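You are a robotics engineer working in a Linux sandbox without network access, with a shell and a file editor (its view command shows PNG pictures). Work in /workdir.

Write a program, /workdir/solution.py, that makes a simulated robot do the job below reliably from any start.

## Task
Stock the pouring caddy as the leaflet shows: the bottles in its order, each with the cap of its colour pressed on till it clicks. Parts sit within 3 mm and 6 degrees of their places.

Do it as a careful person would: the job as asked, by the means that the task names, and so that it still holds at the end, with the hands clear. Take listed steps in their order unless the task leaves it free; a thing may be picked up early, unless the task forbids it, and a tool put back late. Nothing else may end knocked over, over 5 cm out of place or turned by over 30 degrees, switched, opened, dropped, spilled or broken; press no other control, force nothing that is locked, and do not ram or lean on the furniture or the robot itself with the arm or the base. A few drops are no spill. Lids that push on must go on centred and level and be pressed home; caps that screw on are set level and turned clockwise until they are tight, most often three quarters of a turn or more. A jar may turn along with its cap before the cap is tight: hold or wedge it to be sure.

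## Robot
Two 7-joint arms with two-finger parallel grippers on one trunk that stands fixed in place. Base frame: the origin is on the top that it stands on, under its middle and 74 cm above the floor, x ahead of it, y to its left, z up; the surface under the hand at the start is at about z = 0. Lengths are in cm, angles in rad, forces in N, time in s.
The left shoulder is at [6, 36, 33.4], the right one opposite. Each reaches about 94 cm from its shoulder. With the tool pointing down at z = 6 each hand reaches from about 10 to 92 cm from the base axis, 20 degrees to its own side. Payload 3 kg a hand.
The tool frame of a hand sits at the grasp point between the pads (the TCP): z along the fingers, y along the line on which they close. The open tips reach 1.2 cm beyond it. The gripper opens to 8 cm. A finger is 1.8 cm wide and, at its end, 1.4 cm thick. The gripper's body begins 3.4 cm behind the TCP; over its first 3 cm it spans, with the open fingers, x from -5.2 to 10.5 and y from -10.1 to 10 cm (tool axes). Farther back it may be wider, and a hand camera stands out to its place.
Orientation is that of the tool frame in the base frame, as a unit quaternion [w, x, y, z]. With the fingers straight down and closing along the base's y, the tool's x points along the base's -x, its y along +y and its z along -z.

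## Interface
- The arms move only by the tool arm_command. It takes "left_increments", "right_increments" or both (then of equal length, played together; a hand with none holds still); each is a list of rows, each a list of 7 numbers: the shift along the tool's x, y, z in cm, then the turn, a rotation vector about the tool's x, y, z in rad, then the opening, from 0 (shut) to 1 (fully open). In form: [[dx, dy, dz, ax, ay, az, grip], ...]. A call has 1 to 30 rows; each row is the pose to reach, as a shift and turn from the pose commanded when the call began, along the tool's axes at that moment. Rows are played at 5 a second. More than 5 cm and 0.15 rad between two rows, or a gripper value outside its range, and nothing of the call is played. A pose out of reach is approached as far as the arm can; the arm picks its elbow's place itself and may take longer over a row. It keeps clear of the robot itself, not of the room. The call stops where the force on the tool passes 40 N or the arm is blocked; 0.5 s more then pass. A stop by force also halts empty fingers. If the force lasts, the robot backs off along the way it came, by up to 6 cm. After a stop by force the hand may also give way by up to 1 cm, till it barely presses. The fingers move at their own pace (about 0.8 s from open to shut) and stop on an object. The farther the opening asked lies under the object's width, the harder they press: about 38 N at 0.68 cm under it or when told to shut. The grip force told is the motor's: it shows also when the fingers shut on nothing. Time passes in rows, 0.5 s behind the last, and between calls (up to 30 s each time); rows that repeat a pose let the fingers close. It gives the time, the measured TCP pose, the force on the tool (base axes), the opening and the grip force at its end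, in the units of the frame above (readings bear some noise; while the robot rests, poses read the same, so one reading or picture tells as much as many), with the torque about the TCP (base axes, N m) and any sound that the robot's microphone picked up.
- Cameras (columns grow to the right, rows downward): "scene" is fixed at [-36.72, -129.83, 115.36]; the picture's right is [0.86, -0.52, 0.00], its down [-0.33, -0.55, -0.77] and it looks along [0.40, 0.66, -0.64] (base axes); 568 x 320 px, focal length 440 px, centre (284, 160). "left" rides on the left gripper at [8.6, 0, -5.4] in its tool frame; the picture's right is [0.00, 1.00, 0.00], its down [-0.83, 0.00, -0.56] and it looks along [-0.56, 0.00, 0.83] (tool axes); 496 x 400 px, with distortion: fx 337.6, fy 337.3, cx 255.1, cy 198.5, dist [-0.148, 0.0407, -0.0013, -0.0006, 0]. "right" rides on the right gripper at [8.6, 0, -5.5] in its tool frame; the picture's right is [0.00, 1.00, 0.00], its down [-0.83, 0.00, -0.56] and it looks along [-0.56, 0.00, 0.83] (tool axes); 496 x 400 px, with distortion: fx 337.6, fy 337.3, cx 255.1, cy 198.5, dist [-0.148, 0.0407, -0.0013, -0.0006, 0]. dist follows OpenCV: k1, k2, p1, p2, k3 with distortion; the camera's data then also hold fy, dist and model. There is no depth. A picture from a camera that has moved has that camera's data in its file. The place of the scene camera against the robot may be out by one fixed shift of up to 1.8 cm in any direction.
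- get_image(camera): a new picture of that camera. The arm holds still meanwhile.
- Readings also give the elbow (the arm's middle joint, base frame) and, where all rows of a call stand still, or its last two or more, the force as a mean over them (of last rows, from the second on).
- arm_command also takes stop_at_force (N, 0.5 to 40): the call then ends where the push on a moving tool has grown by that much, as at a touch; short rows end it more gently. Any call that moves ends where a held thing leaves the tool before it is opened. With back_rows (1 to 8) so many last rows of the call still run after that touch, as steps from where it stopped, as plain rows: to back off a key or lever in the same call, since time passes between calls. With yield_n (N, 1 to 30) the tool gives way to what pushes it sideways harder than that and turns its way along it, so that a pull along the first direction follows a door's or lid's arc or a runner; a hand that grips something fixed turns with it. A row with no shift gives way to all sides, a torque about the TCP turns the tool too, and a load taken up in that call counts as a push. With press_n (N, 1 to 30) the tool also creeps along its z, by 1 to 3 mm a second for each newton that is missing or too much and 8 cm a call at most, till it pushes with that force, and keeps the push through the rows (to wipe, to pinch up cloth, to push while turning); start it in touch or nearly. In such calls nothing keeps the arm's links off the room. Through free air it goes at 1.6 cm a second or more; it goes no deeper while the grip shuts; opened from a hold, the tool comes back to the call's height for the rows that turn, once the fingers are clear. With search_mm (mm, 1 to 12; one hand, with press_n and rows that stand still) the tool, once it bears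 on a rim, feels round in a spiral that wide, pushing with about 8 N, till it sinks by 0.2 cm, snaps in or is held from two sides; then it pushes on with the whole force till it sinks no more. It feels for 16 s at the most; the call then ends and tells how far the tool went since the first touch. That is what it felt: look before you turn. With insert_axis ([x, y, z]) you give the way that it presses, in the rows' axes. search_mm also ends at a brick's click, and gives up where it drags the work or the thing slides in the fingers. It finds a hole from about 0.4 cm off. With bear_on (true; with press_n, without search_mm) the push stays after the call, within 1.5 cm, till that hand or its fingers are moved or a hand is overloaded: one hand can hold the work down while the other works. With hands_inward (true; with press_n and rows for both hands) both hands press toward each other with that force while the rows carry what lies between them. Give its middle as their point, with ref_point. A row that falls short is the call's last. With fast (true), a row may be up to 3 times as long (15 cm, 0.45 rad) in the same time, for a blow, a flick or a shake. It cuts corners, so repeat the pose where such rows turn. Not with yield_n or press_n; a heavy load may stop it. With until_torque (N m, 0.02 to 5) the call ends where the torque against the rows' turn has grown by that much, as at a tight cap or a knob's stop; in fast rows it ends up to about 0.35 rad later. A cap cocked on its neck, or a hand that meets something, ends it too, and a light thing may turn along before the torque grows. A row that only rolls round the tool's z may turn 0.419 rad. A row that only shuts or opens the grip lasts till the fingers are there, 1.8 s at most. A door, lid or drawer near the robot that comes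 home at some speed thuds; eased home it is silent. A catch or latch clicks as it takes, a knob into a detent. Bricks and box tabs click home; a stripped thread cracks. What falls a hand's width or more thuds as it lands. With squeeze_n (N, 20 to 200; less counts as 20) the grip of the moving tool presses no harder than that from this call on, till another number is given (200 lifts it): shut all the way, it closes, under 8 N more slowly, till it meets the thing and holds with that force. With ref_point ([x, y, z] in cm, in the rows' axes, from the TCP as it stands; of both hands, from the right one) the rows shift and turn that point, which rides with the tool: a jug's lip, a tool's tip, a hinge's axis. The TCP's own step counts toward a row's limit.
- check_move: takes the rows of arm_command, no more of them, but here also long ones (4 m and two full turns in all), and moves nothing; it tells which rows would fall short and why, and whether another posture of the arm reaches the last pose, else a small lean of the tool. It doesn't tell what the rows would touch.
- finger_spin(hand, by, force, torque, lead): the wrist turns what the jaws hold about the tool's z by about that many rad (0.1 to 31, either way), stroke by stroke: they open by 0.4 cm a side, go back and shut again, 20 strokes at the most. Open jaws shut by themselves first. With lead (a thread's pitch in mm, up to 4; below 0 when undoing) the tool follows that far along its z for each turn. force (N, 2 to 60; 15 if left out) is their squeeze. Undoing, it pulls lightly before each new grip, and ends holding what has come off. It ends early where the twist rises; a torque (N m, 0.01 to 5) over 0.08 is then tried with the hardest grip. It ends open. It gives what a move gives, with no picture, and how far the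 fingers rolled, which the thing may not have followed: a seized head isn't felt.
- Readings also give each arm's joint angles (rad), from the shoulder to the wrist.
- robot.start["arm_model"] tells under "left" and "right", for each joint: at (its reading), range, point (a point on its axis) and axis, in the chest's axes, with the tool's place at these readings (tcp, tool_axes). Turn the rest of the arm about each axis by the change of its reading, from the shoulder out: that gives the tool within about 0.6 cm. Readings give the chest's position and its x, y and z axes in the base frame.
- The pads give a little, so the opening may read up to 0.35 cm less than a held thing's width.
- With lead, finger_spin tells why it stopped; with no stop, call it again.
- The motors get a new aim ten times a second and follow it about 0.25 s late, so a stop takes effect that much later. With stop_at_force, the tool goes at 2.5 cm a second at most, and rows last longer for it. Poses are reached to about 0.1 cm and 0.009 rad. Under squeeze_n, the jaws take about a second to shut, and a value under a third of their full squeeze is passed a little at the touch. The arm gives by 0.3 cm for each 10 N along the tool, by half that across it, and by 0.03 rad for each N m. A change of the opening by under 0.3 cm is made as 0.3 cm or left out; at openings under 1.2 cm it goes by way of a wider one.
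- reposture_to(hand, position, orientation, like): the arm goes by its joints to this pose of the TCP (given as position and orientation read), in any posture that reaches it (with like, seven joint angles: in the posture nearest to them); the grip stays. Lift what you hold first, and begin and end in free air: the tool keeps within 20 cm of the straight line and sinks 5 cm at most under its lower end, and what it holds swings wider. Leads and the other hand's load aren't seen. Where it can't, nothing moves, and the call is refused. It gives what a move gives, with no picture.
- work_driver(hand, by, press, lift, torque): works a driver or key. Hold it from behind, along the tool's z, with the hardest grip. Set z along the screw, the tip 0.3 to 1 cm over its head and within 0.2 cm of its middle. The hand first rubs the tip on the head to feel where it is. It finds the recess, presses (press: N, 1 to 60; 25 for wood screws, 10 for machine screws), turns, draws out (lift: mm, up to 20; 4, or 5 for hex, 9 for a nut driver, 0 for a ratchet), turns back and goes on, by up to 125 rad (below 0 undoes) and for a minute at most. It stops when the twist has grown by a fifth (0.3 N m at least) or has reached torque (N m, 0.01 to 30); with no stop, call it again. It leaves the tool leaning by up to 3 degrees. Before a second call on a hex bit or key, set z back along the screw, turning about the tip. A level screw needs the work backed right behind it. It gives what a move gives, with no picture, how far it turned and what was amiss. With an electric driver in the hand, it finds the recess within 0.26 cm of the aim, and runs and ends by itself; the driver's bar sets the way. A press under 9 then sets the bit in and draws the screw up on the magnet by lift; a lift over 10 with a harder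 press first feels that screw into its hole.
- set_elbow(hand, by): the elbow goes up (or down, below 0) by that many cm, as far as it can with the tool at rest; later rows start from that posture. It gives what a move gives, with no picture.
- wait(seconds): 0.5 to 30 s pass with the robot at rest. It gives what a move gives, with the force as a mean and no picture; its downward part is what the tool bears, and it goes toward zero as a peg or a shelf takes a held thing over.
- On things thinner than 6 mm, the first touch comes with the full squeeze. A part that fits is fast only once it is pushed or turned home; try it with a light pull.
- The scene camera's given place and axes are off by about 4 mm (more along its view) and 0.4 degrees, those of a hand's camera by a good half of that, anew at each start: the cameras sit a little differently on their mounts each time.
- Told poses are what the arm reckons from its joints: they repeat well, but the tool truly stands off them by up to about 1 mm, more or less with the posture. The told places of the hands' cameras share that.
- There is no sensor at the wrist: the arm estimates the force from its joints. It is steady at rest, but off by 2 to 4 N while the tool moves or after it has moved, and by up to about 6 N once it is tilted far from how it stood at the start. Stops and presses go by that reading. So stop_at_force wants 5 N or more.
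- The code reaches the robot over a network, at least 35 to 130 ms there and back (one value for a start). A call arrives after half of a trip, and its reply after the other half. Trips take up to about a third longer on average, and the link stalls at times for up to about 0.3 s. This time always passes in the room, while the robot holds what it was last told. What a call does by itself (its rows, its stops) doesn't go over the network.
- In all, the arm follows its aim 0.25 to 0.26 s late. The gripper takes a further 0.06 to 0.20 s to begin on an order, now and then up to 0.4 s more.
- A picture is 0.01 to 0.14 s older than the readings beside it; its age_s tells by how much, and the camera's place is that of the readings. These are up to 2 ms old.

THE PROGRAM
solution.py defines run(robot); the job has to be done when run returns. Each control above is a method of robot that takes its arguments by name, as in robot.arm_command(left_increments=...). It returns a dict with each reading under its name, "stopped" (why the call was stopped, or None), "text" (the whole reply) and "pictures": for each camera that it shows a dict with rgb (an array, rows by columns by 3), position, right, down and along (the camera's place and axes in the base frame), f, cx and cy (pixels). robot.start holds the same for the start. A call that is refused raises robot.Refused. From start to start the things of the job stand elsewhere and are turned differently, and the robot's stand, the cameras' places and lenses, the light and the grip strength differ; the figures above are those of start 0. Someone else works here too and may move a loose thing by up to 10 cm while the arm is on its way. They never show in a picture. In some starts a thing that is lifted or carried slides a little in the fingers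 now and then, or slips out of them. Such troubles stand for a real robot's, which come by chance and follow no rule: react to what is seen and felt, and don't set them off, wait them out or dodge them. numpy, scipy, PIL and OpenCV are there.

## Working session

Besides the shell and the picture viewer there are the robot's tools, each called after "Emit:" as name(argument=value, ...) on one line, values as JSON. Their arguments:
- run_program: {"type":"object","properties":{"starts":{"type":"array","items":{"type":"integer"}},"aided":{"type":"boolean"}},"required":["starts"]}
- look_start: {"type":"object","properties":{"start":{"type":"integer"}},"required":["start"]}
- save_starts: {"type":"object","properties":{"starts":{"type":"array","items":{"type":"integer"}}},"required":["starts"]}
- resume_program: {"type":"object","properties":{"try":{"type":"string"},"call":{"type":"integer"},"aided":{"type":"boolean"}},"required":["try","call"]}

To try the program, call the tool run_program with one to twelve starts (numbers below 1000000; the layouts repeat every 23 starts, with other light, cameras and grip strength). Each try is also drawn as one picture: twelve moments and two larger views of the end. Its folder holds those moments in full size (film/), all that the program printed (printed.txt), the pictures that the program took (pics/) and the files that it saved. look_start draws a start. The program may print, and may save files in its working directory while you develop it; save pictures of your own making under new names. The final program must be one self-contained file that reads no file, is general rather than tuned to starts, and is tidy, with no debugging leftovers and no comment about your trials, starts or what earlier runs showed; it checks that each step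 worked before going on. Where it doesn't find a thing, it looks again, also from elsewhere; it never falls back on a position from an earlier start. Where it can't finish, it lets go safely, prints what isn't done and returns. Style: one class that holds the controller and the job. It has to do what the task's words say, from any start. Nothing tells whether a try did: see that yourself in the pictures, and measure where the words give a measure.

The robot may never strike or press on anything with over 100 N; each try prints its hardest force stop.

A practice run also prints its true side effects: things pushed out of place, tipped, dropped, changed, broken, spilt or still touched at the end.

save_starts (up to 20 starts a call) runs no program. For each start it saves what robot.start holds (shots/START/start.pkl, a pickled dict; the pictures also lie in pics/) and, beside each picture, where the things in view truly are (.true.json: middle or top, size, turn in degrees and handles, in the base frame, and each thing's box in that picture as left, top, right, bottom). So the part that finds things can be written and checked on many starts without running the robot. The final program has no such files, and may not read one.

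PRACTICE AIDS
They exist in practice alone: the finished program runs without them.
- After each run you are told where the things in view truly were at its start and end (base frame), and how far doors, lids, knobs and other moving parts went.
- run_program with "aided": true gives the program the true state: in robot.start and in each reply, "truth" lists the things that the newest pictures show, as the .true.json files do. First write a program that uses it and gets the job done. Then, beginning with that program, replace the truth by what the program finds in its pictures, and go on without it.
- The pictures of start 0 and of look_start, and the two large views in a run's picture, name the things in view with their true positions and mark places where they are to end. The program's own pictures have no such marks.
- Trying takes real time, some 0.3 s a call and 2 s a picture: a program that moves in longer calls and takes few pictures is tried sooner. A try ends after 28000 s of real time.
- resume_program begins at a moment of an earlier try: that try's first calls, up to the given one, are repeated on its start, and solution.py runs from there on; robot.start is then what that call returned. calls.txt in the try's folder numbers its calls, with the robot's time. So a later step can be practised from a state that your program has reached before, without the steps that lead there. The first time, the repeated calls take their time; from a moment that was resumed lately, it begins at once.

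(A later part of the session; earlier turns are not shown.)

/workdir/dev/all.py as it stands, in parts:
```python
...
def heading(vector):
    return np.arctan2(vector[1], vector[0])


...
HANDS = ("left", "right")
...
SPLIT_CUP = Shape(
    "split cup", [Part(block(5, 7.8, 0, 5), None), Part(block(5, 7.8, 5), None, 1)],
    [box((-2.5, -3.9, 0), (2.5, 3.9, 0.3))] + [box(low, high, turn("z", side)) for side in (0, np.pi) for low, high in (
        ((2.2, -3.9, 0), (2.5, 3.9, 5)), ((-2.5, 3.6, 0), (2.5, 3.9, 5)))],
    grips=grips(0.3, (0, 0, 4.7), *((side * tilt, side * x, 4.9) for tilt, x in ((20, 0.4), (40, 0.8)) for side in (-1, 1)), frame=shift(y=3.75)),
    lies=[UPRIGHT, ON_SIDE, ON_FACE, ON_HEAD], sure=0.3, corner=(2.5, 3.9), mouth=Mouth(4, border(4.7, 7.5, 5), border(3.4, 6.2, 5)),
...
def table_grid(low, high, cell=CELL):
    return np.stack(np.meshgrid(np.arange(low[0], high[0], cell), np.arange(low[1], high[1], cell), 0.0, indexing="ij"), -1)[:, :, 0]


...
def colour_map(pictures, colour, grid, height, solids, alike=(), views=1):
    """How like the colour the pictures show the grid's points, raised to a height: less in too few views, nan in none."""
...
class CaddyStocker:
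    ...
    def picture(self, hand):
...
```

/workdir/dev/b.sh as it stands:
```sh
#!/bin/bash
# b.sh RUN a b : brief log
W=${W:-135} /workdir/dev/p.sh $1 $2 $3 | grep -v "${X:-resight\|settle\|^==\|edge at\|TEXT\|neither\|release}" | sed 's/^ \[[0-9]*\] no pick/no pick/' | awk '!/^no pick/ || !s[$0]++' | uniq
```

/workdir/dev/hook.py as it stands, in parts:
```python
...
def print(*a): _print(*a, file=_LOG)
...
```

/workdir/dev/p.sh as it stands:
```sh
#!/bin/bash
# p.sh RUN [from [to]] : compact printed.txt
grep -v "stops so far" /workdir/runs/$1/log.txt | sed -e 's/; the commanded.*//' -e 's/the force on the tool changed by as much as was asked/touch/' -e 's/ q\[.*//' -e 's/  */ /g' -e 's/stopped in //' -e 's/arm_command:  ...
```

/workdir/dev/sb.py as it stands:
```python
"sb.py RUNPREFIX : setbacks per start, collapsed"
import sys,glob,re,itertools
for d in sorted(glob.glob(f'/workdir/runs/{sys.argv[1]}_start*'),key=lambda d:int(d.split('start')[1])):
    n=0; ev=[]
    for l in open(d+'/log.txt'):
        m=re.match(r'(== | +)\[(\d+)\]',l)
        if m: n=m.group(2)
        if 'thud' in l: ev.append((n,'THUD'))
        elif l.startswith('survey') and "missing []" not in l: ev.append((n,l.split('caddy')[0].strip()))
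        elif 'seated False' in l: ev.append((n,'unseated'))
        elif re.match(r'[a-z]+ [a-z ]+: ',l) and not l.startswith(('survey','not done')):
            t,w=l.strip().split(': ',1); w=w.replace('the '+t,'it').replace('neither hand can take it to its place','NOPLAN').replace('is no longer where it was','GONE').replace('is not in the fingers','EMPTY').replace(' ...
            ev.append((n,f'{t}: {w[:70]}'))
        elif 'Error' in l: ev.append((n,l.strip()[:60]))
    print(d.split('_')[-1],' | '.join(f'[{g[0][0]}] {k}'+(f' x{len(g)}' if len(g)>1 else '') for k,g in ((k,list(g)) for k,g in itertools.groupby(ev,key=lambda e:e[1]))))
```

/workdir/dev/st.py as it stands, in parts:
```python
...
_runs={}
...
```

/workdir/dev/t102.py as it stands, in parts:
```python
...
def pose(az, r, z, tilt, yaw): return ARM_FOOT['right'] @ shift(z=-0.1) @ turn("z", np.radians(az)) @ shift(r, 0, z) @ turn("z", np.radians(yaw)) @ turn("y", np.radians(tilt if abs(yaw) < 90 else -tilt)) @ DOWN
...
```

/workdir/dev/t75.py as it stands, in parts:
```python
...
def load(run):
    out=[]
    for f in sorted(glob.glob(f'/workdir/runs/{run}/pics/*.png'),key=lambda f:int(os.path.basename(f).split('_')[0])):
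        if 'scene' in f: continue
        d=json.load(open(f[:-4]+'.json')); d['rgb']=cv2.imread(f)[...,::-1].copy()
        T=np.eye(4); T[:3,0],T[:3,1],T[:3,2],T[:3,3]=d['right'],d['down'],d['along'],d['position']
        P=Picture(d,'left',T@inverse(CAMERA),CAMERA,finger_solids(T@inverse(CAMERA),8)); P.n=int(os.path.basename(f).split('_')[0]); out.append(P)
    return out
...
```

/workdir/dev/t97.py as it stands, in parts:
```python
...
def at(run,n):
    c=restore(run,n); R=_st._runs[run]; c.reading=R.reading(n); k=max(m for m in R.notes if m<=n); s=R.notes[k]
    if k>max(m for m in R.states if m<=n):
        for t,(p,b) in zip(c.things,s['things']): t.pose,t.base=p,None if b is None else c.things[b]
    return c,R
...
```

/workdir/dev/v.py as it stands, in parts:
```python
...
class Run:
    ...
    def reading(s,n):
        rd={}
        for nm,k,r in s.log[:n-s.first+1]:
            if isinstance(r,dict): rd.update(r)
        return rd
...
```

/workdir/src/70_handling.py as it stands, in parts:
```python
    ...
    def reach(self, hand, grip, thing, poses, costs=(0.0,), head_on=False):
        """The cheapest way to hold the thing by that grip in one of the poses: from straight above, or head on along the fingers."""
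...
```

```bash
cd /workdir; python3 dev/sb.py 033 | cut -c1-900
```

```text
start139 
start140 [318] yellow cap: it GONE | [765] birch stirrer: it does not go in
start141 [858] birch stirrer: it does not go in
start143 [999] birch stirrer: it does not go in x2
start144 [935] black canvas: it does not go in | [1053] birch stirrer: it does not go in x4
start145 [401] THUD | [401] yellow cap: stopped (left hand): the held thing left the tool | [694] THUD | [694] white split cup: stopped (left hand): the held thing left the tool | [718] white split cup: it had to be dragged free | [825] white split cup: it was not found | [829] black canvas: row 8 (left hand): the force on the tool passed its limit at 40 N (the x2 | [919] sky measuring cup: it does not go in | [942] birch stirrer: it GONE | [995] birch stirrer: neither hand can get at it | [1067] birch stirrer: row 7 (left hand): the force on the tool passed its limit at 46 N (the | [1074] birch stirrer: row 7 (left hand): the force on the tool passed its limit at 45 N (the | [1080] birch stirrer: row 7 (left hand): the force on the tool passed its limit at 59 N (the | [1123] birch stirrer: it GONE | [1250] white split cup: it GONE | [1349] white split cup: it was not found x2 | [1637] b
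start146 [211] green cap: it GONE | [611] black canvas: it does not go in
start147 [876] birch stirrer: it does not go in
start148 
start149 [412] purple cap: it GONE | [524] purple cap: the right arm falls short | [535] purple cap: it EMPTY | [594] purple cap: neither hand can get at it | [703] purple cap: the right arm falls short | [713] purple cap: it EMPTY | [821] purple cap: it was not found | [1025] THUD | [1025] black canvas: it EMPTY | [1289] purple cap: neither hand can get at it x4 | [1419] purple cap: the right arm falls short | [1431] purple cap: it EMPTY | [1521] purple cap: neither hand can get at it | [1643] purple cap: it EMPTY | [1739] purple cap: neither hand can get at it | [1843] purple cap: it EMPTY | [1959] purple cap: it was not found x2
start150 [445] purple cap: it EMPTY
start151 [550] white split cup: the right arm falls short x2 | [557] white split cup: no free way for the right arm
```

```bash
cd /workdir; X='^==\|settle' W=190 bash dev/b.sh 033_start145 675 835 | head -50
```

```text
 [676] STOP row 6 (left hand): touch
 [677] STOP row 8 (left hand): touch
 [677] HEARD snap
 [677] release at [0.06 -0.02 0.09] F [0.7 -0.8 1.3]
 [680] pick white split cup [25.77 -11.36 2.5 ] left lean 0 w0.3 cost 2.4
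 [685] resight white split cup 0.59 d [0.02 0.04 0. 0. 0. 0.3 ]
 [688] resight white split cup 0.33 d [-0.03 -0.02 0. 0. 0. 0.14]
 [691] put seat [26.14 26.11 1.1 ] cost 7.8
 [694] STOP reposture_to: stopped (left hand): the held thing left the tool
 [694] HEARD thud
white split cup: stopped (left hand): the held thing left the tool
 [706] locate white split cup [0. 0.59] [20.7 -34.15 2.5 ] lean 90 level True base None white split cup err [-0.1 -0.15 0. ] tilt 0 cpu 6
 [709] resight white split cup 0.68 d [0. 0.07 -0.21 -0.42 0. 0. ]
 [709] face white split cup [0. 0.44 0. 0. ] lean 90 -> 0 white split cup err [-0.19 0.06 0. ] tilt 0
no pick for white split cup [20.61 -33.94 2.5 ]
 [709] drag white split cup [20.61 -33.94 2.5 ] left lean 13 pull [-0.45 5. 0. ] from [20.87 -33.85 6.37]
 [715] resight white split cup 0.48 d [-0.02 -0.17 -0. -0. 0. -0.08]
 [718] dragged to [20.44 -28.89 5.39] F [0. -0.8 -0.6]
white split cup: the white split cup had to be dragged free
 [732] locate white split cup [0. 0.27] False cpu 8
 [745] locate white split cup [0. 0.2] False cpu 17
 [754] locate white split cup [0. 0.25] False cpu 12
 [769] locate white split cup [0.01 0.2 ] False cpu 16
 [782] locate white split cup [0.01 0.25] False cpu 9
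 [792] locate white split cup [0. 0.18] False cpu 11
 [809] locate white split cup [0. 0.07] False cpu 9
 [825] locate white split cup [0. 0.16] False cpu 11
white split cup: the white split cup was not found
 [825] pick black canvas [42.78 -0.17 0.9 ] left lean 0 w5 cost 1.2
 [828] resight black canvas 0.29 d [-0.18 0.08 0. 0. 0. -0.02]
 [829] STOP row 8 (left hand): the force on the tool passed its limit at 40 N (the readings are from after the stop)
black canvas: row 8 (left hand): the force on the tool passed its limit at 40 N (the readings are from after the stop)
 [831] pick black canvas [42.6 -0.09 0.9 ] left lean 0 w5 cost 2.0
 [834] resight black canvas 0.31 d [0. -0.02 0. 0. 0. 0.42]
 [835] STOP row 8 (left hand): the force on the tool passed its limit at 40 N (the readings are from after the stop)
black canvas: row 8 (left hand): the force on the tool passed its limit at 40 N (the readings are from after the stop)
```

```bash
cd /workdir/dev; export OMP_NUM_THREADS=1; python3 v.py 033_start145 685:740 4 0.7 draw
```

```text
(no output)
```

View /workdir/pics/m.png

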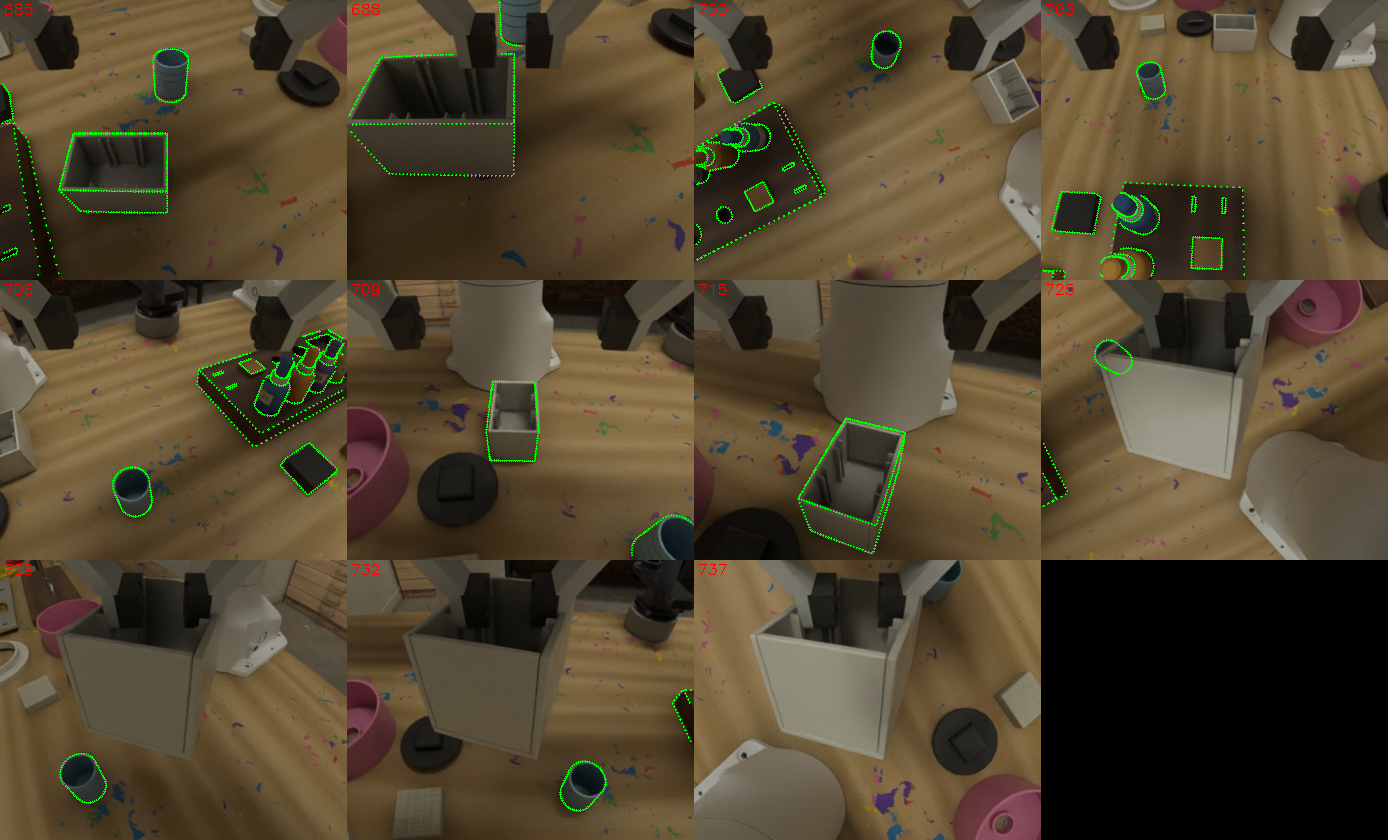

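```bash
cd /workdir/dev; cat > t112.py <<'E'
from t97 import *
c,R=at('033_start145',709)
for n in range(715,726):
    nm,kw,r=R.log[n]; rd=R.reading(n); print(n,nm,np.round(rd['left_position'],1),rd['left_finger_gap'],rd['left_finger_force'],np.round(rd['left_wrist_force'],1))
cup=c.stock[12]; cup.pose=R.notes[715]['things'][15][0]; print(cup.pose)
print([(s.pose[:3,3].round(0),s.half.round(0),round(np.degrees(heading(s.pose[:3,0])))) for s in c.room_solids[5:]])
for nm,rs in (('room',c.room_solids),('no strangers',c.room_solids[:5])):
    c.room_solids=rs
    ok=[(h[0],g.width,round(p.cost,1)) for g in list(SPLIT_CUP.grips)+SPLIT_CUP.spare_grips for h in HANDS if (p:=c.reach(h,g,cup,[cup.pose],head_on=True))]
    print(nm,ok)
E
export OMP_NUM_THREADS=1; python3 t112.py; cd ..;  X='^==\|settle' W=190 bash dev/b.sh 033_start149 400 830 | grep -v "resight\|TEXT" | head -60
```

```text
715 get_image [ 20.9 -33.8  14.9] 8.0 0.1 [0.  0.4 0.6]
716 arm_command [ 20.8 -33.9   6.9] 0.0 37.5 [ 0.9 -0.9  0.2]
717 arm_command [ 20.9 -33.9   5.6] 0.0 37.5 [-0.1 -0.3  0.4]
718 arm_command [ 20.4 -28.9   5.4] 0.0 38.1 [ 0.  -0.8 -0.6]
719 arm_command [ 20.4 -28.9   5.4] 1.17 0.0 [ 0.2 -1.  -0.7]
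720 arm_command [ 20.8 -33.8  14.9] 1.17 0.1 [-0.3 -0.3 -0.6]
721 arm_command [ 20.8 -33.8  14.8] 1.73 0.1 [-0.4 -0.5 -0.3]
722 reposture_to [ 35.5 -28.   44. ] 1.75 0.1 [ 0.1 -0.2 -0.6]
723 reposture_to [ 23.7 -30.9  26.6] 1.75 0.1 [-0.5 -0.2 -0.3]
724 wait [ 23.7 -31.   26.6] 1.75 0.0 [ 0.1  0.  -0.3]
725 get_image [ 23.7 -31.   26.6] 1.75 0.0 [ 0.1  0.  -0.3]
[[  0.02  -1.    -0.    20.61]
 [  1.     0.02  -0.   -33.94]
 [  0.    -0.     1.     0.  ]
 [  0.     0.     0.     1.  ]]
[(array([ 29., -51.,   3.]), array([7., 5., 3.]), 0), (array([ 27., -38.,   3.]), array([4., 4., 3.]), 90), (array([ 38., -39.,   3.]), array([2., 3., 3.]), 0), (array([ 41., -49.,   3.]), array([4., 2., 3.]), 41)]
room []
no strangers [('l', 5, np.float64(12.8)), ('l', 5, np.float64(6.6)), ('r', 5, np.float64(12.2)), ('l', 5, np.float64(7.4)), ('l', 5, np.float64(6.8)), ('r', 5, np.float64(15.4)), ('l', 5, np.float64(5.2)), ('r', 5, np.float64(19.7)), ('l', 5, np.float64(7.7)), ('r', 5, np.float64(8.3)), ('l', 5, np.float64(6.4)), ('r', 5, np.float64(7.9)), ('l', 5, np.float64(6.8)), ('r', 5, np.float64(6.7)), ('l', 5, np.float64(5.9)), ('r', 5, np.float64(7.2)), ('r', 5, np.float64(6.4))]
 [400] face purple cap [0.57 0. ] lean 90 -> 90 
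 [400] pick purple cap [4.82 -11.23 0.85] left lean 30 w2.8 cost 12.4
purple cap: the purple cap is no longer where it was
 [427] locate purple cap [0. 0.16] False cpu 10
 [439] locate purple cap [0. 0.18] False cpu 13
 [454] locate purple cap [0. 0.08] False cpu 11
 [464] locate purple cap [0. 0.16] False cpu 12
 [477] locate purple cap [0. 0.07] False cpu 11
 [487] locate purple cap [0. 0.18] False cpu 8
 [499] locate purple cap [0. 0.28] False cpu 5
 [514] locate purple cap [0. 0.32] [17.52 -61.48 1.36] lean 151 level False base None cpu 5
 [517] face purple cap [-0.22 0. ] lean 151 -> 23 
 [517] pick purple cap [17.42 -61.78 1.25] right lean 25 w1.7 cost 11.0
 [524] SHORT [-5.6 -0.18 -4.68 -0.08 0.24 0.08] [-0.09 -0.52 -1.28 2.92 2.3 -0.06 -3.05]
purple cap: the right arm falls short
 [526] pick purple cap [16.9 -61.14 1.2 ] right lean 0 w1.7 cost 8.1
purple cap: the purple cap is not in the fingers
 [550] locate purple cap [0. 0.24] False cpu 5
 [564] locate purple cap [0. 0.18] False cpu 10
 [573] locate purple cap [0.01 0.31] [34.98 -8.22 4.4 ] lean 0 level True base None cpu 9
 [594] face purple cap [0. 0. 0. 0. 0. 0. 0. 0. 0. 0.] lean 0 -> 0 
no pick for purple cap [34.98 -8.22 4.4 ]
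purple cap: neither hand can get at the purple cap
 [604] locate purple cap [0. 0.2] False cpu 6
 [614] locate purple cap [0. 0.2] False cpu 8
 [629] locate purple cap [0. 0.01] False cpu 13
 [640] locate purple cap [0. 0.16] False cpu 8
 [653] locate purple cap [0. 0.06] False cpu 7
 [669] locate purple cap [0. 0.18] False cpu 6
 [680] locate purple cap [0. 0.29] False cpu 7
 [694] locate purple cap [0. 0.31] [17.46 -61.44 1.37] lean 149 level False base None cpu 8
 [697] face purple cap [-0.18 0. ] lean 149 -> 38 
 [697] pick purple cap [17.48 -61.85 1.06] right lean 27 w2.8 cost 13.1
 [703] SHORT [2.03 0.55 0.03 0.14 -0.58 0.07] [0.09 -0.79 -2.16 2.85 -2.56 0.18 -2.29]
purple cap: the right arm falls short
 [705] pick purple cap [17.02 -61.35 1.2 ] right lean 0 w1.7 cost 10.4
purple cap: the purple cap is not in the fingers
 [729] locate purple cap [0. 0.24] False cpu 6
 [743] locate purple cap [0. 0.19] False cpu 11
 [752] locate purple cap [0. 0.2] False cpu 9
 [765] locate purple cap [0. 0.17] False cpu 10
 [777] locate purple cap [0. 0.13] False cpu 6
 [788] locate purple cap [0. 0.18] False cpu 7
 [801] locate purple cap [0. 0.29] False cpu 5
 [821] locate purple cap [0. 0.22] False cpu 7
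purple cap: the purple cap was not found
 [827] face orange cap [-0.19 0. 0. 0.07] lean 90 -> 90 orange cap err [-0.27 0.03 -0.05] tilt 90
 [827] pick orange cap [45.53 -33.57 0.85] right lean 0 w1.7 cost 5.6
```

```bash
cd /workdir/dev; export OMP_NUM_THREADS=1; python3 v.py 033_start149 397:440 4 0.7 draw; python3 - <<'E'
from v import *
R=Run('033_start149'); last=None
for i,(nm,kw,r) in enumerate(R.log):
    if isinstance(r,dict) and r.get('truth'):
        for t in r['truth']:
            if t['name']=='purple spout cap' and t['centre']!=last: print(i,t); last=t['centre']
E
```

```text
(no output)
```

View /workdir/pics/m.png

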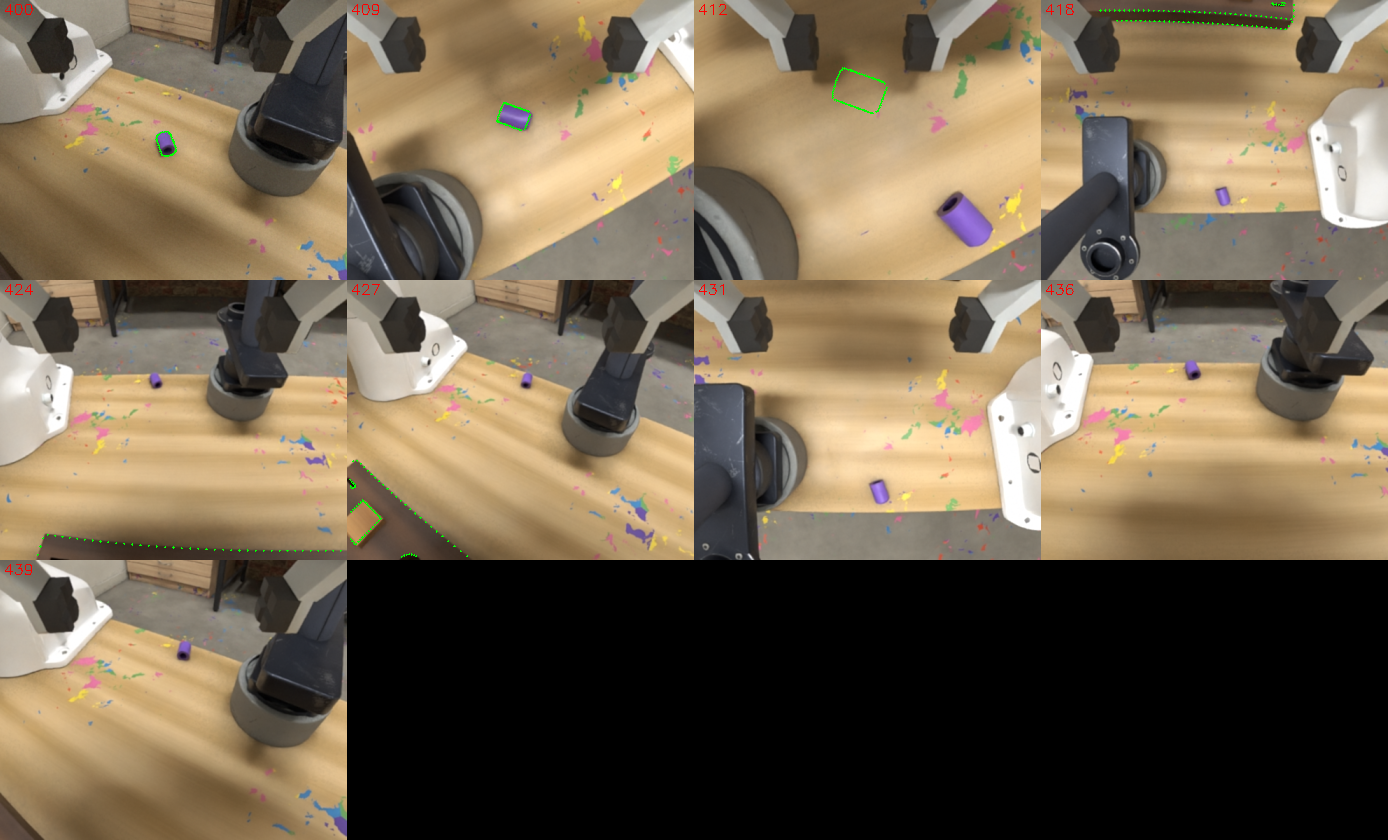

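```bash
cd /workdir/dev; cat > t113.py <<'E'
from t97 import *
import st as _st
for d in sorted(glob.glob('/workdir/runs/033_start*')+glob.glob('/workdir/runs/030_start*')):
    run=os.path.basename(d); c,R=at(run,100); G=c.grid[c.free]
    rows=c.free.sum(1); print(run,'free x',G[:,0].min().round(1),G[:,0].max().round(1),'first rows',rows[:9],end=' | '); print()
    _st._runs.clear()
E
export OMP_NUM_THREADS=1; python3 t113.py; cat st.py | head -30
```

```text
030_start80 free x -6.0 74.4 first rows [198 198 198 198 194 194 192 192 190] | 
030_start81 free x -6.0 74.8 first rows [187 187 185 185 183 183 181 181 183] | 
030_start82 free x -6.0 74.8 first rows [185 185 183 183 183 183 185 185 185] | 
030_start83 free x -6.0 74.8 first rows [230 230 228 228 228 228 226 226 224] | 
030_start84 free x -6.0 74.4 first rows [204 204 202 202 200 200 198 198 196] | 
030_start85 free x -6.0 74.8 first rows [184 184 182 182 180 180 178 178 174] | 
030_start86 free x -6.0 74.4 first rows [207 207 207 207 207 207 207 207 207] | 
030_start87 free x -6.0 74.8 first rows [180 180 186 186 192 192 200 200 203] | 
030_start88 free x -6.0 75.2 first rows [191 191 191 191 189 189 187 187 191] | 
030_start89 free x -6.0 74.8 first rows [172 172 170 170 168 168 166 166 162] | 
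030_start90 free x -6.0 74.4 first rows [225 225 227 227 225 225 227 227 227] | 
030_start91 free x -6.0 74.8 first rows [258 258 256 256 256 256 254 254 256] | 
033_start139 free x -6.0 74.8 first rows [116 116 116 116 116 116 124 124 129] | 
033_start140 free x -6.0 75.2 first rows [247 247 247 247 245 245 245 245 247] | 
033_start141 free x -6.0 74.8 first rows [238 221 196 191 185 185 186 187 194] | 
033_start143 free x -6.0 74.8 first rows [179 179 183 183 187 187 187 187 189] | 
033_start144 free x -6.0 74.8 first rows [190 190 188 188 186 186 184 184 186] | 
033_start145 free x -6.0 74.8 first rows [204 204 202 202 196 196 192 192 188] | 
033_start146 free x -6.0 74.8 first rows [172 172 168 168 166 166 164 164 162] | 
033_start147 free x -6.0 69.6 first rows [236 236 244 244 248 248 244 244 244] | 
033_start148 free x -6.0 74.8 first rows [196 196 196 196 192 192 190 190 188] | 
033_start149 free x -6.0 74.8 first rows [200 200 198 198 194 194 192 192 190] | 
033_start150 free x -6.0 74.4 first rows [187 187 187 187 185 185 183 183 185] | 
033_start151 free x -6.0 74.4 first rows [185 185 185 185 183 183 183 183 185] | 
"restore(RUN, n): controller as it was at the last step start <= n"
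from v import *
import time
_runs={}
def restore(run,n):
    R=_runs.get(run) or _runs.setdefault(run,Run(run)); n=max(k for k in R.states if k<=n); st=R.states[n]
    c=CaddyStocker(type('R',(),dict(start=st['reading']))); T=c.things
    for t,(pose,base) in zip(T,st['things']): t.pose,t.base=pose,None if base is None else T[base]
    c.mount,c.wood,c.opening=st['mount'],st['wood'],dict(st['opening'])
    c.done,c.last_seen={T[i] for i in st['done']},{T[i]:replace(T[i],pose=v if v.ndim>1 else shift(*v-T[i].shape.middle)) for i,v in st['last_seen'].items()}
    c.room_solids=[Solid(*s) for s in st['room']]; c.grid=table_grid(st['grid'][0],st['grid'][1]+CELL/2)
    c.free=np.unpackbits(st['free'])[:c.grid[...,0].size].reshape(c.grid.shape[:2]).astype(bool)
    c.pad_views={h:[Picture({**st['data'],'rgb':np.zeros((400,496,3),np.uint8)},'left',np.eye(4),CAMERA,[])]*5 for h in HANDS}
    return c
def show(r): return r and f"{r.hand} lean {np.degrees(lean(r.pose@r.grip.pose@DOWN)):.0f} w{r.grip.width} cost {r.cost:.1f} q{r.posture}"
def topview(c,path='/workdir/pics/m.png',S=7,marks=()):
    lo=c.grid[0,0,:2]; hi=c.grid[-1,-1,:2]; g=table_grid(lo,hi,1/S*2)
    im=cv2.resize(np.uint8(c.free*60+120),g.shape[1::-1],interpolation=0)[...,None].repeat(3,2)
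    for z,col in ((0.8,(230,200,120)),(4.5,(200,120,60)),(8,(200,40,40)),(20,(60,0,90))):
        r=Solids(c.solids()+c.room_solids+TRUNK).room((g+z*UP).reshape(-1,1,3),np.zeros(1)).reshape(g.shape[:2]); im[r<0]=col
    for m in marks: cv2.circle(im,tuple(np.int32((np.array(m[:2])-lo)[::-1]*S/2)),7,(0,255,0),1)
    im=cv2.resize(im[::-1,::-1],None,fx=1.6,fy=1.6); cv2.imwrite(path,im[...,::-1]); return im
```

```bash
cd /workdir/dev; cat > t114.py <<'E'
from t97 import *
import st as _st
R=Run('033_start149'); G=table_grid((-25,-40),(10,15),0.2)
P=[R.picture(n) for n in (418,424,431)]
w=colour_map(P,'wood',G,0,[]); p=np.nan_to_num(colour_map(P,'purple',G,0.85,[]))
print('edge',[G[np.argmax(np.nan_to_num(w[:,j])>0.5),j,:2].round(1) for j in (110,130,150,160)],'cap',G[np.unravel_index(np.argmax(ndimage.uniform_filter(p,7)),p.shape)])
for d in sorted(glob.glob('/workdir/runs/033_start*')+glob.glob('/workdir/runs/030_start*'))[::2]:
    R=Run(os.path.basename(d)); P=[R.picture(n) for n in R.shots[:14]]; G=table_grid((-25,-60),(10,60),0.4)
    w=colour_map(P,'wood',G,0,[]); m=np.nanmedian(w,1); print(os.path.basename(d),G[np.argmax(m>0.5),0,0].round(1),'seen from',G[np.argmax(np.isfinite(w).sum(1)>30),0,0].round(1))
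E
export OMP_NUM_THREADS=1; python3 t114.py 2>/dev/null
```

```text
edge [array([ -6.4, -18. ]), array([ -6.2, -14. ]), array([ -6.4, -10. ]), array([-6.4, -8. ])] cap [ -3.6 -13.4   0. ]
030_start80 -6.6 seen from -23.4
030_start82 -6.2 seen from -25.0
030_start84 -6.6 seen from -25.0
030_start86 -6.6 seen from -25.0
030_start88 -6.2 seen from -20.2
030_start90 -6.6 seen from -17.0
033_start139 -6.2 seen from -22.6
033_start141 -6.2 seen from -25.0
033_start144 -6.2 seen from -20.2
033_start146 -6.2 seen from -24.2
033_start148 -6.2 seen from -25.0
033_start150 -6.6 seen from -19.4
```

```bash
cd /workdir; for a in "140 752 775" "141 845 866" "147 862 885" "144 1040 1100"; do set -- $a; echo "--- $1"; X='^==\|resight' W=175 bash dev/b.sh 033_start$1 $2 $3 | sed 's/birch stirrer/st/g; s/brown caddy/caddy/' | head -24; done
```

```text
--- 140
 [752] aim [0.67 0.69 0.69] gap 1.74 dgrip [-0.01 -0. -0.02] [-0.02 0.16 0.01] dhost [0.11 0.06 0. ] st err [-0.01 0.1 0.01] tilt 0 caddy err [0.17 0.17 0. ] 
 [758] settle x4 miss [0.06 -0.02 -0.02] rot [-0.33 -0.17 -0.16] 
 [759] STOP row 4 (left hand): touch
 [759] edge at [-0.26 -0.01 0.15] [-0.1 19.1 0.4] lag [0.01 0.06 0.23] F [1.3 2.85 -0.6 ]
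 [760] settle x0 miss [-0.01 -0.03 0.01] rot [-0.12 0. 0.1 ] 
 [761] STOP row 4 (left hand): touch
 [761] edge at [-0.33 0.11 0.16] [-0. 19.3 -0.1] lag [-0.05 0. 0.27] F [0.52 2.22 -2.5 ]
 [762] settle x0 miss [0.03 0.01 0. ] rot [0.23 -0.13 -0. ] 
 [763] edge at [-0.3 -0.15 -0.06] [-0.2 19.3 -0.1] lag [-0.06 -0.02 0.04] F [0.55 1.52 -1.7 ]
 [764] edge at [0.15 -0.12 -0.01] [-0.2 19.6 -0.1] lag [-0.1 0.01 0.08] F [-0.66 1.88 0.2 ]
 [765] STOP row 10 (left hand): touch
 [765] edge at [0.13 -0.09 -0.28] [-0.3 8.3 -0. ] lag [0.12 0.04 0.56] F [-0.57 -1.02 3.2 ]
st: the st does not go in
 [773] put seat [29.04 32.83 1.1 ] cost 7.0
 [775] REFUSED reposture_to it found no way there; nothing moved
--- 141
 [848] settle x4 miss [-0.01 0.01 -0. ] rot [0.02 0.26 0.15] 
 [849] STOP row 4 (right hand): touch
 [849] edge at [0.23 -0.2 0.08] [0.1 -18.8 -0.2] lag [-0.01 0. 0.18] F [-0.8 0.5 1.3]
 [851] settle x1 miss [0.01 -0.03 -0.03] rot [-0.14 -0.14 -0.31] 
 [852] STOP row 4 (right hand): touch
 [852] edge at [0.27 0.19 0.09] [0.1 -19.2 0.3] lag [-0.01 -0.02 0.15] F [-0.9 -0.1 0.1]
 [853] settle x0 miss [0.01 0. -0.01] rot [0.03 -0.22 0.15] 
 [854] edge at [0.2 -0.36 0.1 ] [-0.2 -19.4 -0.2] lag [-0.04 -0.07 0.19] F [-0.6 0.1 3.9]
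 [857] settle x2 miss [-0.02 0.01 -0.01] rot [-0.46 0.18 -0.26] 
 [858] edge at [0.26 0.25 0.07] [0.4 -18.9 0.3] lag [0.02 -0.03 0.16] F [-1.9 1.6 1.9]
st: the st does not go in
 [863] put seat [25.65 21.36 1.1 ] cost 2.9
--- 147
 [863] aim [0.57 0.62 0.63] gap 1.71 dgrip [-0. 0. 0.] [0.01 -0.06 -0.05] dhost [-0.09 -0.02 0. ] st err [0.04 0.01 -0.09] tilt 3 caddy err [-0.06 0.05 0. ] t
 [869] settle x4 miss [0.06 -0.01 0.05] rot [0.05 -0.28 0.22] 
 [870] edge at [-0.27 -0.03 0. ] [-0.3 19. -0.2] lag [-0.01 0.03 0.15] F [2.24 0.69 3.9 ]
 [871] settle x0 miss [-0.03 0.02 0.05] rot [0.25 0.07 -0.15] 
 [872] STOP row 4 (right hand): touch
 [872] edge at [-0.23 0.13 0.02] [0. 19.4 -0. ] lag [-0. 0. 0.16] F [1.84 0.81 0.5 ]
 [873] settle x0 miss [-0.01 0.03 0.01] rot [-0.2 0.22 0.35] 
 [874] edge at [-0.2 -0.11 0. ] [0.1 18.7 -0. ] lag [0.02 -0.03 0.12] F [2.19 1.69 1.8 ]
 [875] edge at [0.16 -0.1 -0.01] [0.1 19.3 -0.2] lag [-0.12 -0.01 0.11] F [-0.62 1.73 1.5 ]
 [876] STOP row 17 (right hand): touch
 [876] edge at [0.25 0. -0.17] [0.2 -0.3 0. ] lag [0.22 0.09 0.68] F [2.58 -0.53 0.2 ]
st: the st does not go in
 [881] put seat [25.01 34.29 1.1 ] cost 6.6
--- 144
 [1042] settle x4 miss [-0.09 0.02 0.07] rot [-0.09 0.34 0.12] 
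 [1043] STOP row 4 (right hand): touch
 [1043] edge at [-0.17 -0.07 0.07] [-0.1 18.6 -0. ] lag [0.06 0.04 0.25] F [-0.7 1.2 2.5]
 [1048] settle x4 miss [0.02 0.03 -0.02] rot [0.22 -0.15 -0.01] 
 [1049] edge at [-0.29 0.3 0.06] [0.2 19.4 -0. ] lag [-0.07 0.02 0.14] F [-0.5 0.6 4.6]
 [1052] settle x2 miss [-0.03 0.02 0.03] rot [-0.25 0.02 0.15] 
 [1053] STOP row 4 (right hand): touch
 [1053] edge at [-0.23 -0.24 0.05] [-0.3 19.1 -0.1] lag [-0. 0.03 0.18] F [-0.3 1.1 2.6]
st: the st does not go in
 [1058] put seat [29.33 1.41 1.1 ] cost 1.3
 [1063] aim [0.6 0.59 0.52] gap 0.30 dgrip [0. 0. 0.] [-0.03 0.84 0.06] dhost [-0.01 0.02 0. ] st err [0.03 -0.22 0.03] tilt 2 caddy err [0.06 -0.07 0. ] tilt
 [1066] aim [0.66 0.68 0.67] gap 0.30 dgrip [0. -0. 0.] [-0.09 0.97 -0.06] dhost [-0.01 -0.01 0. ] st err [-0.05 -0.34 0.01] tilt 2 caddy err [0.05 -0.08 0. ]
 [1069] settle x1 miss [-0.01 -0.01 0.06] rot [0.04 -0.13 0.04] 
 [1070] edge at [-0.23 0.06 -0.09] [-0. 19.3 -0.1] lag [0.03 0.02 0.06] F [-0.4 1.5 2.9]
 [1071] edge at [0.25 0.05 -0.13] [0. 19.2 -0. ] lag [0.01 0. 0.02] F [-0.8 1.7 1. ]
 [1072] STOP row 10 (right hand): touch
 [1072] edge at [0.45 0.04 -0.56] [-0. 8.5 0.1] lag [0.44 -0.01 0.33] F [-0.3 1.1 2.9]
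st: the st does not go in
 [1077] put seat [29.35 1.42 1.1 ] cost 1.6
 [1082] aim [0.61 0.64 0.6 ] gap 0.30 dgrip [0. 0. 0.] [0.09 0.52 0.05] dhost [-0.01 -0.02 0. ] st err [-0.05 -0.23 0.01] tilt 1 caddy err [0.04 -0.1 0. ] til
 [1085] aim [0.68 0.7 0.7 ] gap 0.30 dgrip [-0. -0. -0.] [-0.07 -0.22 -0.08] dhost [0.03 0.03 0. ] st err [-0. -0.18 0.01] tilt 1 caddy err [0.06 -0.06 0. ] t
 [1087] settle x0 miss [-0.03 0.03 -0.01] rot [0.07 0.33 0.02] 
 [1088] STOP row 4 (right hand): touch
 [1088] edge at [-0.18 0.22 0.05] [0.1 18.8 -0.2] lag [0.05 0.07 0.14] F [0.4 1.1 1.7]
```

```bash
cd /workdir; X='^==\|resight' W=210 bash dev/b.sh 033_start151 536 585 | head -30; grep -n "limit at" runs/033_start151/log.txt runs/033_start149/log.txt | cut -c1-170; python3 - <<'E'
import pickle,glob,numpy as np
g=[]
for d in glob.glob('/workdir/runs/033_start*'):
    L=pickle.load(open(d+'/rec.pkl','rb'))['log']
    for n,(nm,kw,r) in enumerate(L):
        for h in('left','right'):
            rows=kw.get(h+'_increments')
            if rows and len(rows)==1 and not any(rows[0][:6]) and isinstance(r,dict):
                if rows[0][6]==1 and r[h+'_finger_gap']<7.95: print(d[-3:],n,'open',r[h+'_finger_gap'])
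                if rows[0][6]==0 and r[h+'_finger_gap']<0.25: g.append(r[h+'_finger_gap'])
print(np.unique(g,return_counts=True))
E
```

```text
 [540] settle x0 miss [0.01 0.02 0.03] rot [0.23 0.23 0.15] white split cup err [0.03 -0.03 0. ] tilt 0
 [542] put seat [26.66 29.54 1.6 ] cost 14.9
 [549] aim [0.43 0.43 0.43] gap 0.23 dgrip [-0.01 -0.01 -0.01] [0.24 -0.33 0.03] dhost [-0.22 0.03 0. ] white split cup err [0.01 -0.05 0.07] tilt 0 brown caddy err [0.03 0.06 0. ] tilt 0
 [550] SHORT [0.68 0.02 -0.23 -0. -0. 0. ] [0.78 0.98 0.76 1.48 -1.15 1.08 -1.24]
white split cup: the right arm falls short
 [551] put seat [26.38 29.56 1.6 ] cost 15.7
 [555] aim [0.43 0.44 0.44] gap 0.23 dgrip [-0.01 -0. -0. ] [0.04 -0.03 -0.04] dhost [-0. -0.01 -0. ] white split cup err [-0.02 0.01 -0.02] tilt 0 brown caddy err [0.03 0.05 0. ] tilt 0
 [556] SHORT [0.72 -0.03 -0.33 0. 0. 0. ] [0.52 1.46 1.4 1.46 -1.77 1.54 -1.2 ]
white split cup: the right arm falls short
 [557] put seat [26.37 29.55 1.6 ] cost 16.7
white split cup: no free way for the right arm
 [557] put stopover [54. -35.99 0. ] cost 5.5
 [564] aim [0.32 0.32 0.32] gap 0.23 dgrip [0. 0.01 0. ] [-0.08 0.04 0.01] dhost None white split cup err [-0.02 -0.06 0.05] tilt 0 
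 [567] aim [0.32 0.32 0.32] gap 0.23 dgrip [0. -0. -0.] [0. -0.19 -0.07] dhost None white split cup err [-0.04 0.01 0.01] tilt 0 
 [568] settle x0 miss [-0.06 -0.04 -0.06] rot [-0.14 0.08 0.03] 
 [569] STOP row 5 (right hand): touch
 [569] release at [27.65 -65.51 -1.06] F [1.2 1.5 3.8]
runs/033_start151/log.txt:62:  [185] STOP arm_command: stopped in row 7 (left hand): the force on the tool passed its limit at 40 N (the readings are from after the stop)
runs/033_start149/log.txt:46:  [135] STOP arm_command: stopped in row 7 (right hand): the force on the tool passed its limit at 40 N (the readings are from after the stop
145 366 open 7.94
145 441 open 7.94
145 721 open 1.73
145 831 open 1.77
145 837 open 1.77
145 1069 open 1.96
145 1076 open 1.96
145 1082 open 1.96
143 117 open 7.94
143 330 open 7.94
143 738 open 7.94
143 893 open 7.94
143 950 open 7.94
140 688 open 7.94
(array([0.  , 0.2 , 0.21, 0.22, 0.23, 0.24]), array([ 6,  5,  4, 13,  9,  4]))
```

```bash
cd /workdir; X='^==\|resight' W=210 bash dev/b.sh 033_start151 178 190;  X='^==\|resight' W=210 bash dev/b.sh 033_start149 128 140; python3 - <<'E'
import pickle,numpy as np
for d,n in (('033_start151',185),('033_start149',135)):
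    L=pickle.load(open(f'/workdir/runs/{d}/rec.pkl','rb'))['log']; nm,kw,r=L[n]
    print({k:(np.round(v,2)[[0,-1]].tolist(),len(v)) if isinstance(v,list) else v for k,v in kw.items()}); print(r['text'][:900])
E
```

```text
 [180] aim [0.37 0.37 0.37] gap 2.22 dgrip [-0. -0. -0.] [0.67 0.2 0. ] dhost [-0.07 0.29 0. ] orange bottle err [-0.03 -0.09 0.03] tilt 1 brown caddy err [-0.03 0.15 0. ] tilt 0
 [183] aim [0.26 0.26 0.26] gap 2.22 dgrip [-0. -0. -0.] [-0. 0.07 0. ] dhost [0.03 -0.02 0. ] orange bottle err [-0.03 -0.07 0.03] tilt 0 brown caddy err [0. 0.13 0. ] tilt 0
 [184] settle x0 miss [-0. -0. -0.05] rot [0.02 0.01 -0.05] 
 [185] STOP row 7 (left hand): the force on the tool passed its limit at 40 N (the readings are from after the stop)
 [185] release at [-0.03 -0.06 0.02] F [0.5 -0.5 -0.2]
 [190] seated orange bottle True [0.16 0.15 0.06] [0.03 -0.01 0.01 0.23 0.27 0. ] orange bottle err [0.05 0.15 -0. ] tilt 0
 [190] pick blue bottle [38.78 40.14 4.9 ] left lean 0 w2.26 cost 2.0
 [130] aim [0.43 0.43 0.43] gap 2.21 dgrip [-0.01 -0. -0.01] [-0.01 0.13 0. ] dhost [-0.06 0.01 0. ] purple bottle err [-0.05 0.05 0.04] tilt 0 brown caddy err [0.12 -0.05 0. ] tilt 0
 [134] settle x3 miss [-0. 0. 0.07] rot [0.16 0.3 -0.2 ] 
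 [135] STOP row 7 (right hand): the force on the tool passed its limit at 40 N (the readings are from after the stop)
 [135] release at [-0.03 -0. 0.04] F [-1. 0.8 0.1]
 [140] seated purple bottle True [0.26 0.25 0.06] [0.04 -0.07 0. -0.18 -0.23 0. ] purple bottle err [0.07 0.04 -0. ] tilt 0
 [140] pick orange bottle [20.36 25.91 4.9 ] right lean 20 w2.26 cost 3.7
{'left_increments': ([[0.0, -0.0, 0.37, 0.0, 0.0, -0.0, 0.0], [0.01, -0.03, 2.6, 0.0, 0.0, -0.0, 0.0]], 7), 'stop_at_force': 7}
clock: 294.4
left_position: [35.01, 10.13, 9.33]
left_orientation: [0.007, 0.852, 0.524, 0.001]
left_wrist_force: [0.5, -0.5, -0.2]
left_torque: [0.01, -0.14, -0.02]
left_finger_gap: 2.22
left_finger_force: 18.6
left_joint angles: [0.892, 0.08, -0.154, 2.766, 0.047, 0.283, -1.346]
left_elbow: [13.7, 28.51, 64.2]
right_position: [13.95, -90.03, 40.91]
right_orientation: [0.082, 0.291, 0.952, 0.055]
right_wrist_force: [1.3, 1.6, -0.3]
right_torque: [-0.47, 0.07, -0.16]
right_finger_gap: 8.0
right_finger_force: 0.1
right_joint angles: [-0.012, -0.19, -1.393, 1.901, 0.01, 1.299, -0.81]
right_elbow: [1.39, -44.11, 64.7]
left joints allow a turn about the tool's z of: [2.269, -3.491]
chest position: [-0.02, -0.01, 33.39]
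chest axes: [[1.0, 0.0, 0.0], [0.0, 1.0, 0.0], [0.0, 0.0, 1.0]]
stops so far: 1, the hardest at 40 N
stopped in row 7 (left hand): the force on the tool passed its limit at 40
{'right_increments': ([[-0.0, 0.0, 0.35, 0.0, 0.0, 0.0, 0.0], [-0.02, 0.01, 2.48, 0.0, 0.0, 0.0, 0.0]], 7), 'stop_at_force': 7}
clock: 197.9
left_position: [14.0, 90.1, 40.88]
left_orientation: [0.081, -0.292, 0.951, -0.057]
left_wrist_force: [-1.3, -0.3, -0.3]
left_torque: [-0.14, -0.07, 0.08]
left_finger_gap: 7.99
left_finger_force: 0.1
left_joint angles: [0.003, -0.18, -1.412, 1.897, 0.019, 1.304, -0.813]
left_elbow: [1.59, 44.2, 64.7]
right_position: [34.9, -9.5, 9.31]
right_orientation: [0.0, 0.91, -0.415, 0.004]
right_wrist_force: [-1.0, 0.8, 0.1]
right_torque: [-0.06, -0.05, 0.06]
right_finger_gap: 2.21
right_finger_force: 17.8
right_joint angles: [0.459, 0.091, 0.264, 2.749, -0.105, 0.304, -1.464]
right_elbow: [14.7, -29.3, 64.1]
right joints allow a turn about the tool's z of: [3.665, -2.269]
chest position: [-0.01, -0.0, 33.39]
chest axes: [[1.0, 0.0, 0.0], [0.0, 1.0, 0.0], [0.0, 0.0, 1.0]]
stops so far: 1, the hardest at 40 N
stopped in row 7 (right hand): the force on the tool passed its limit at 40 N
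```

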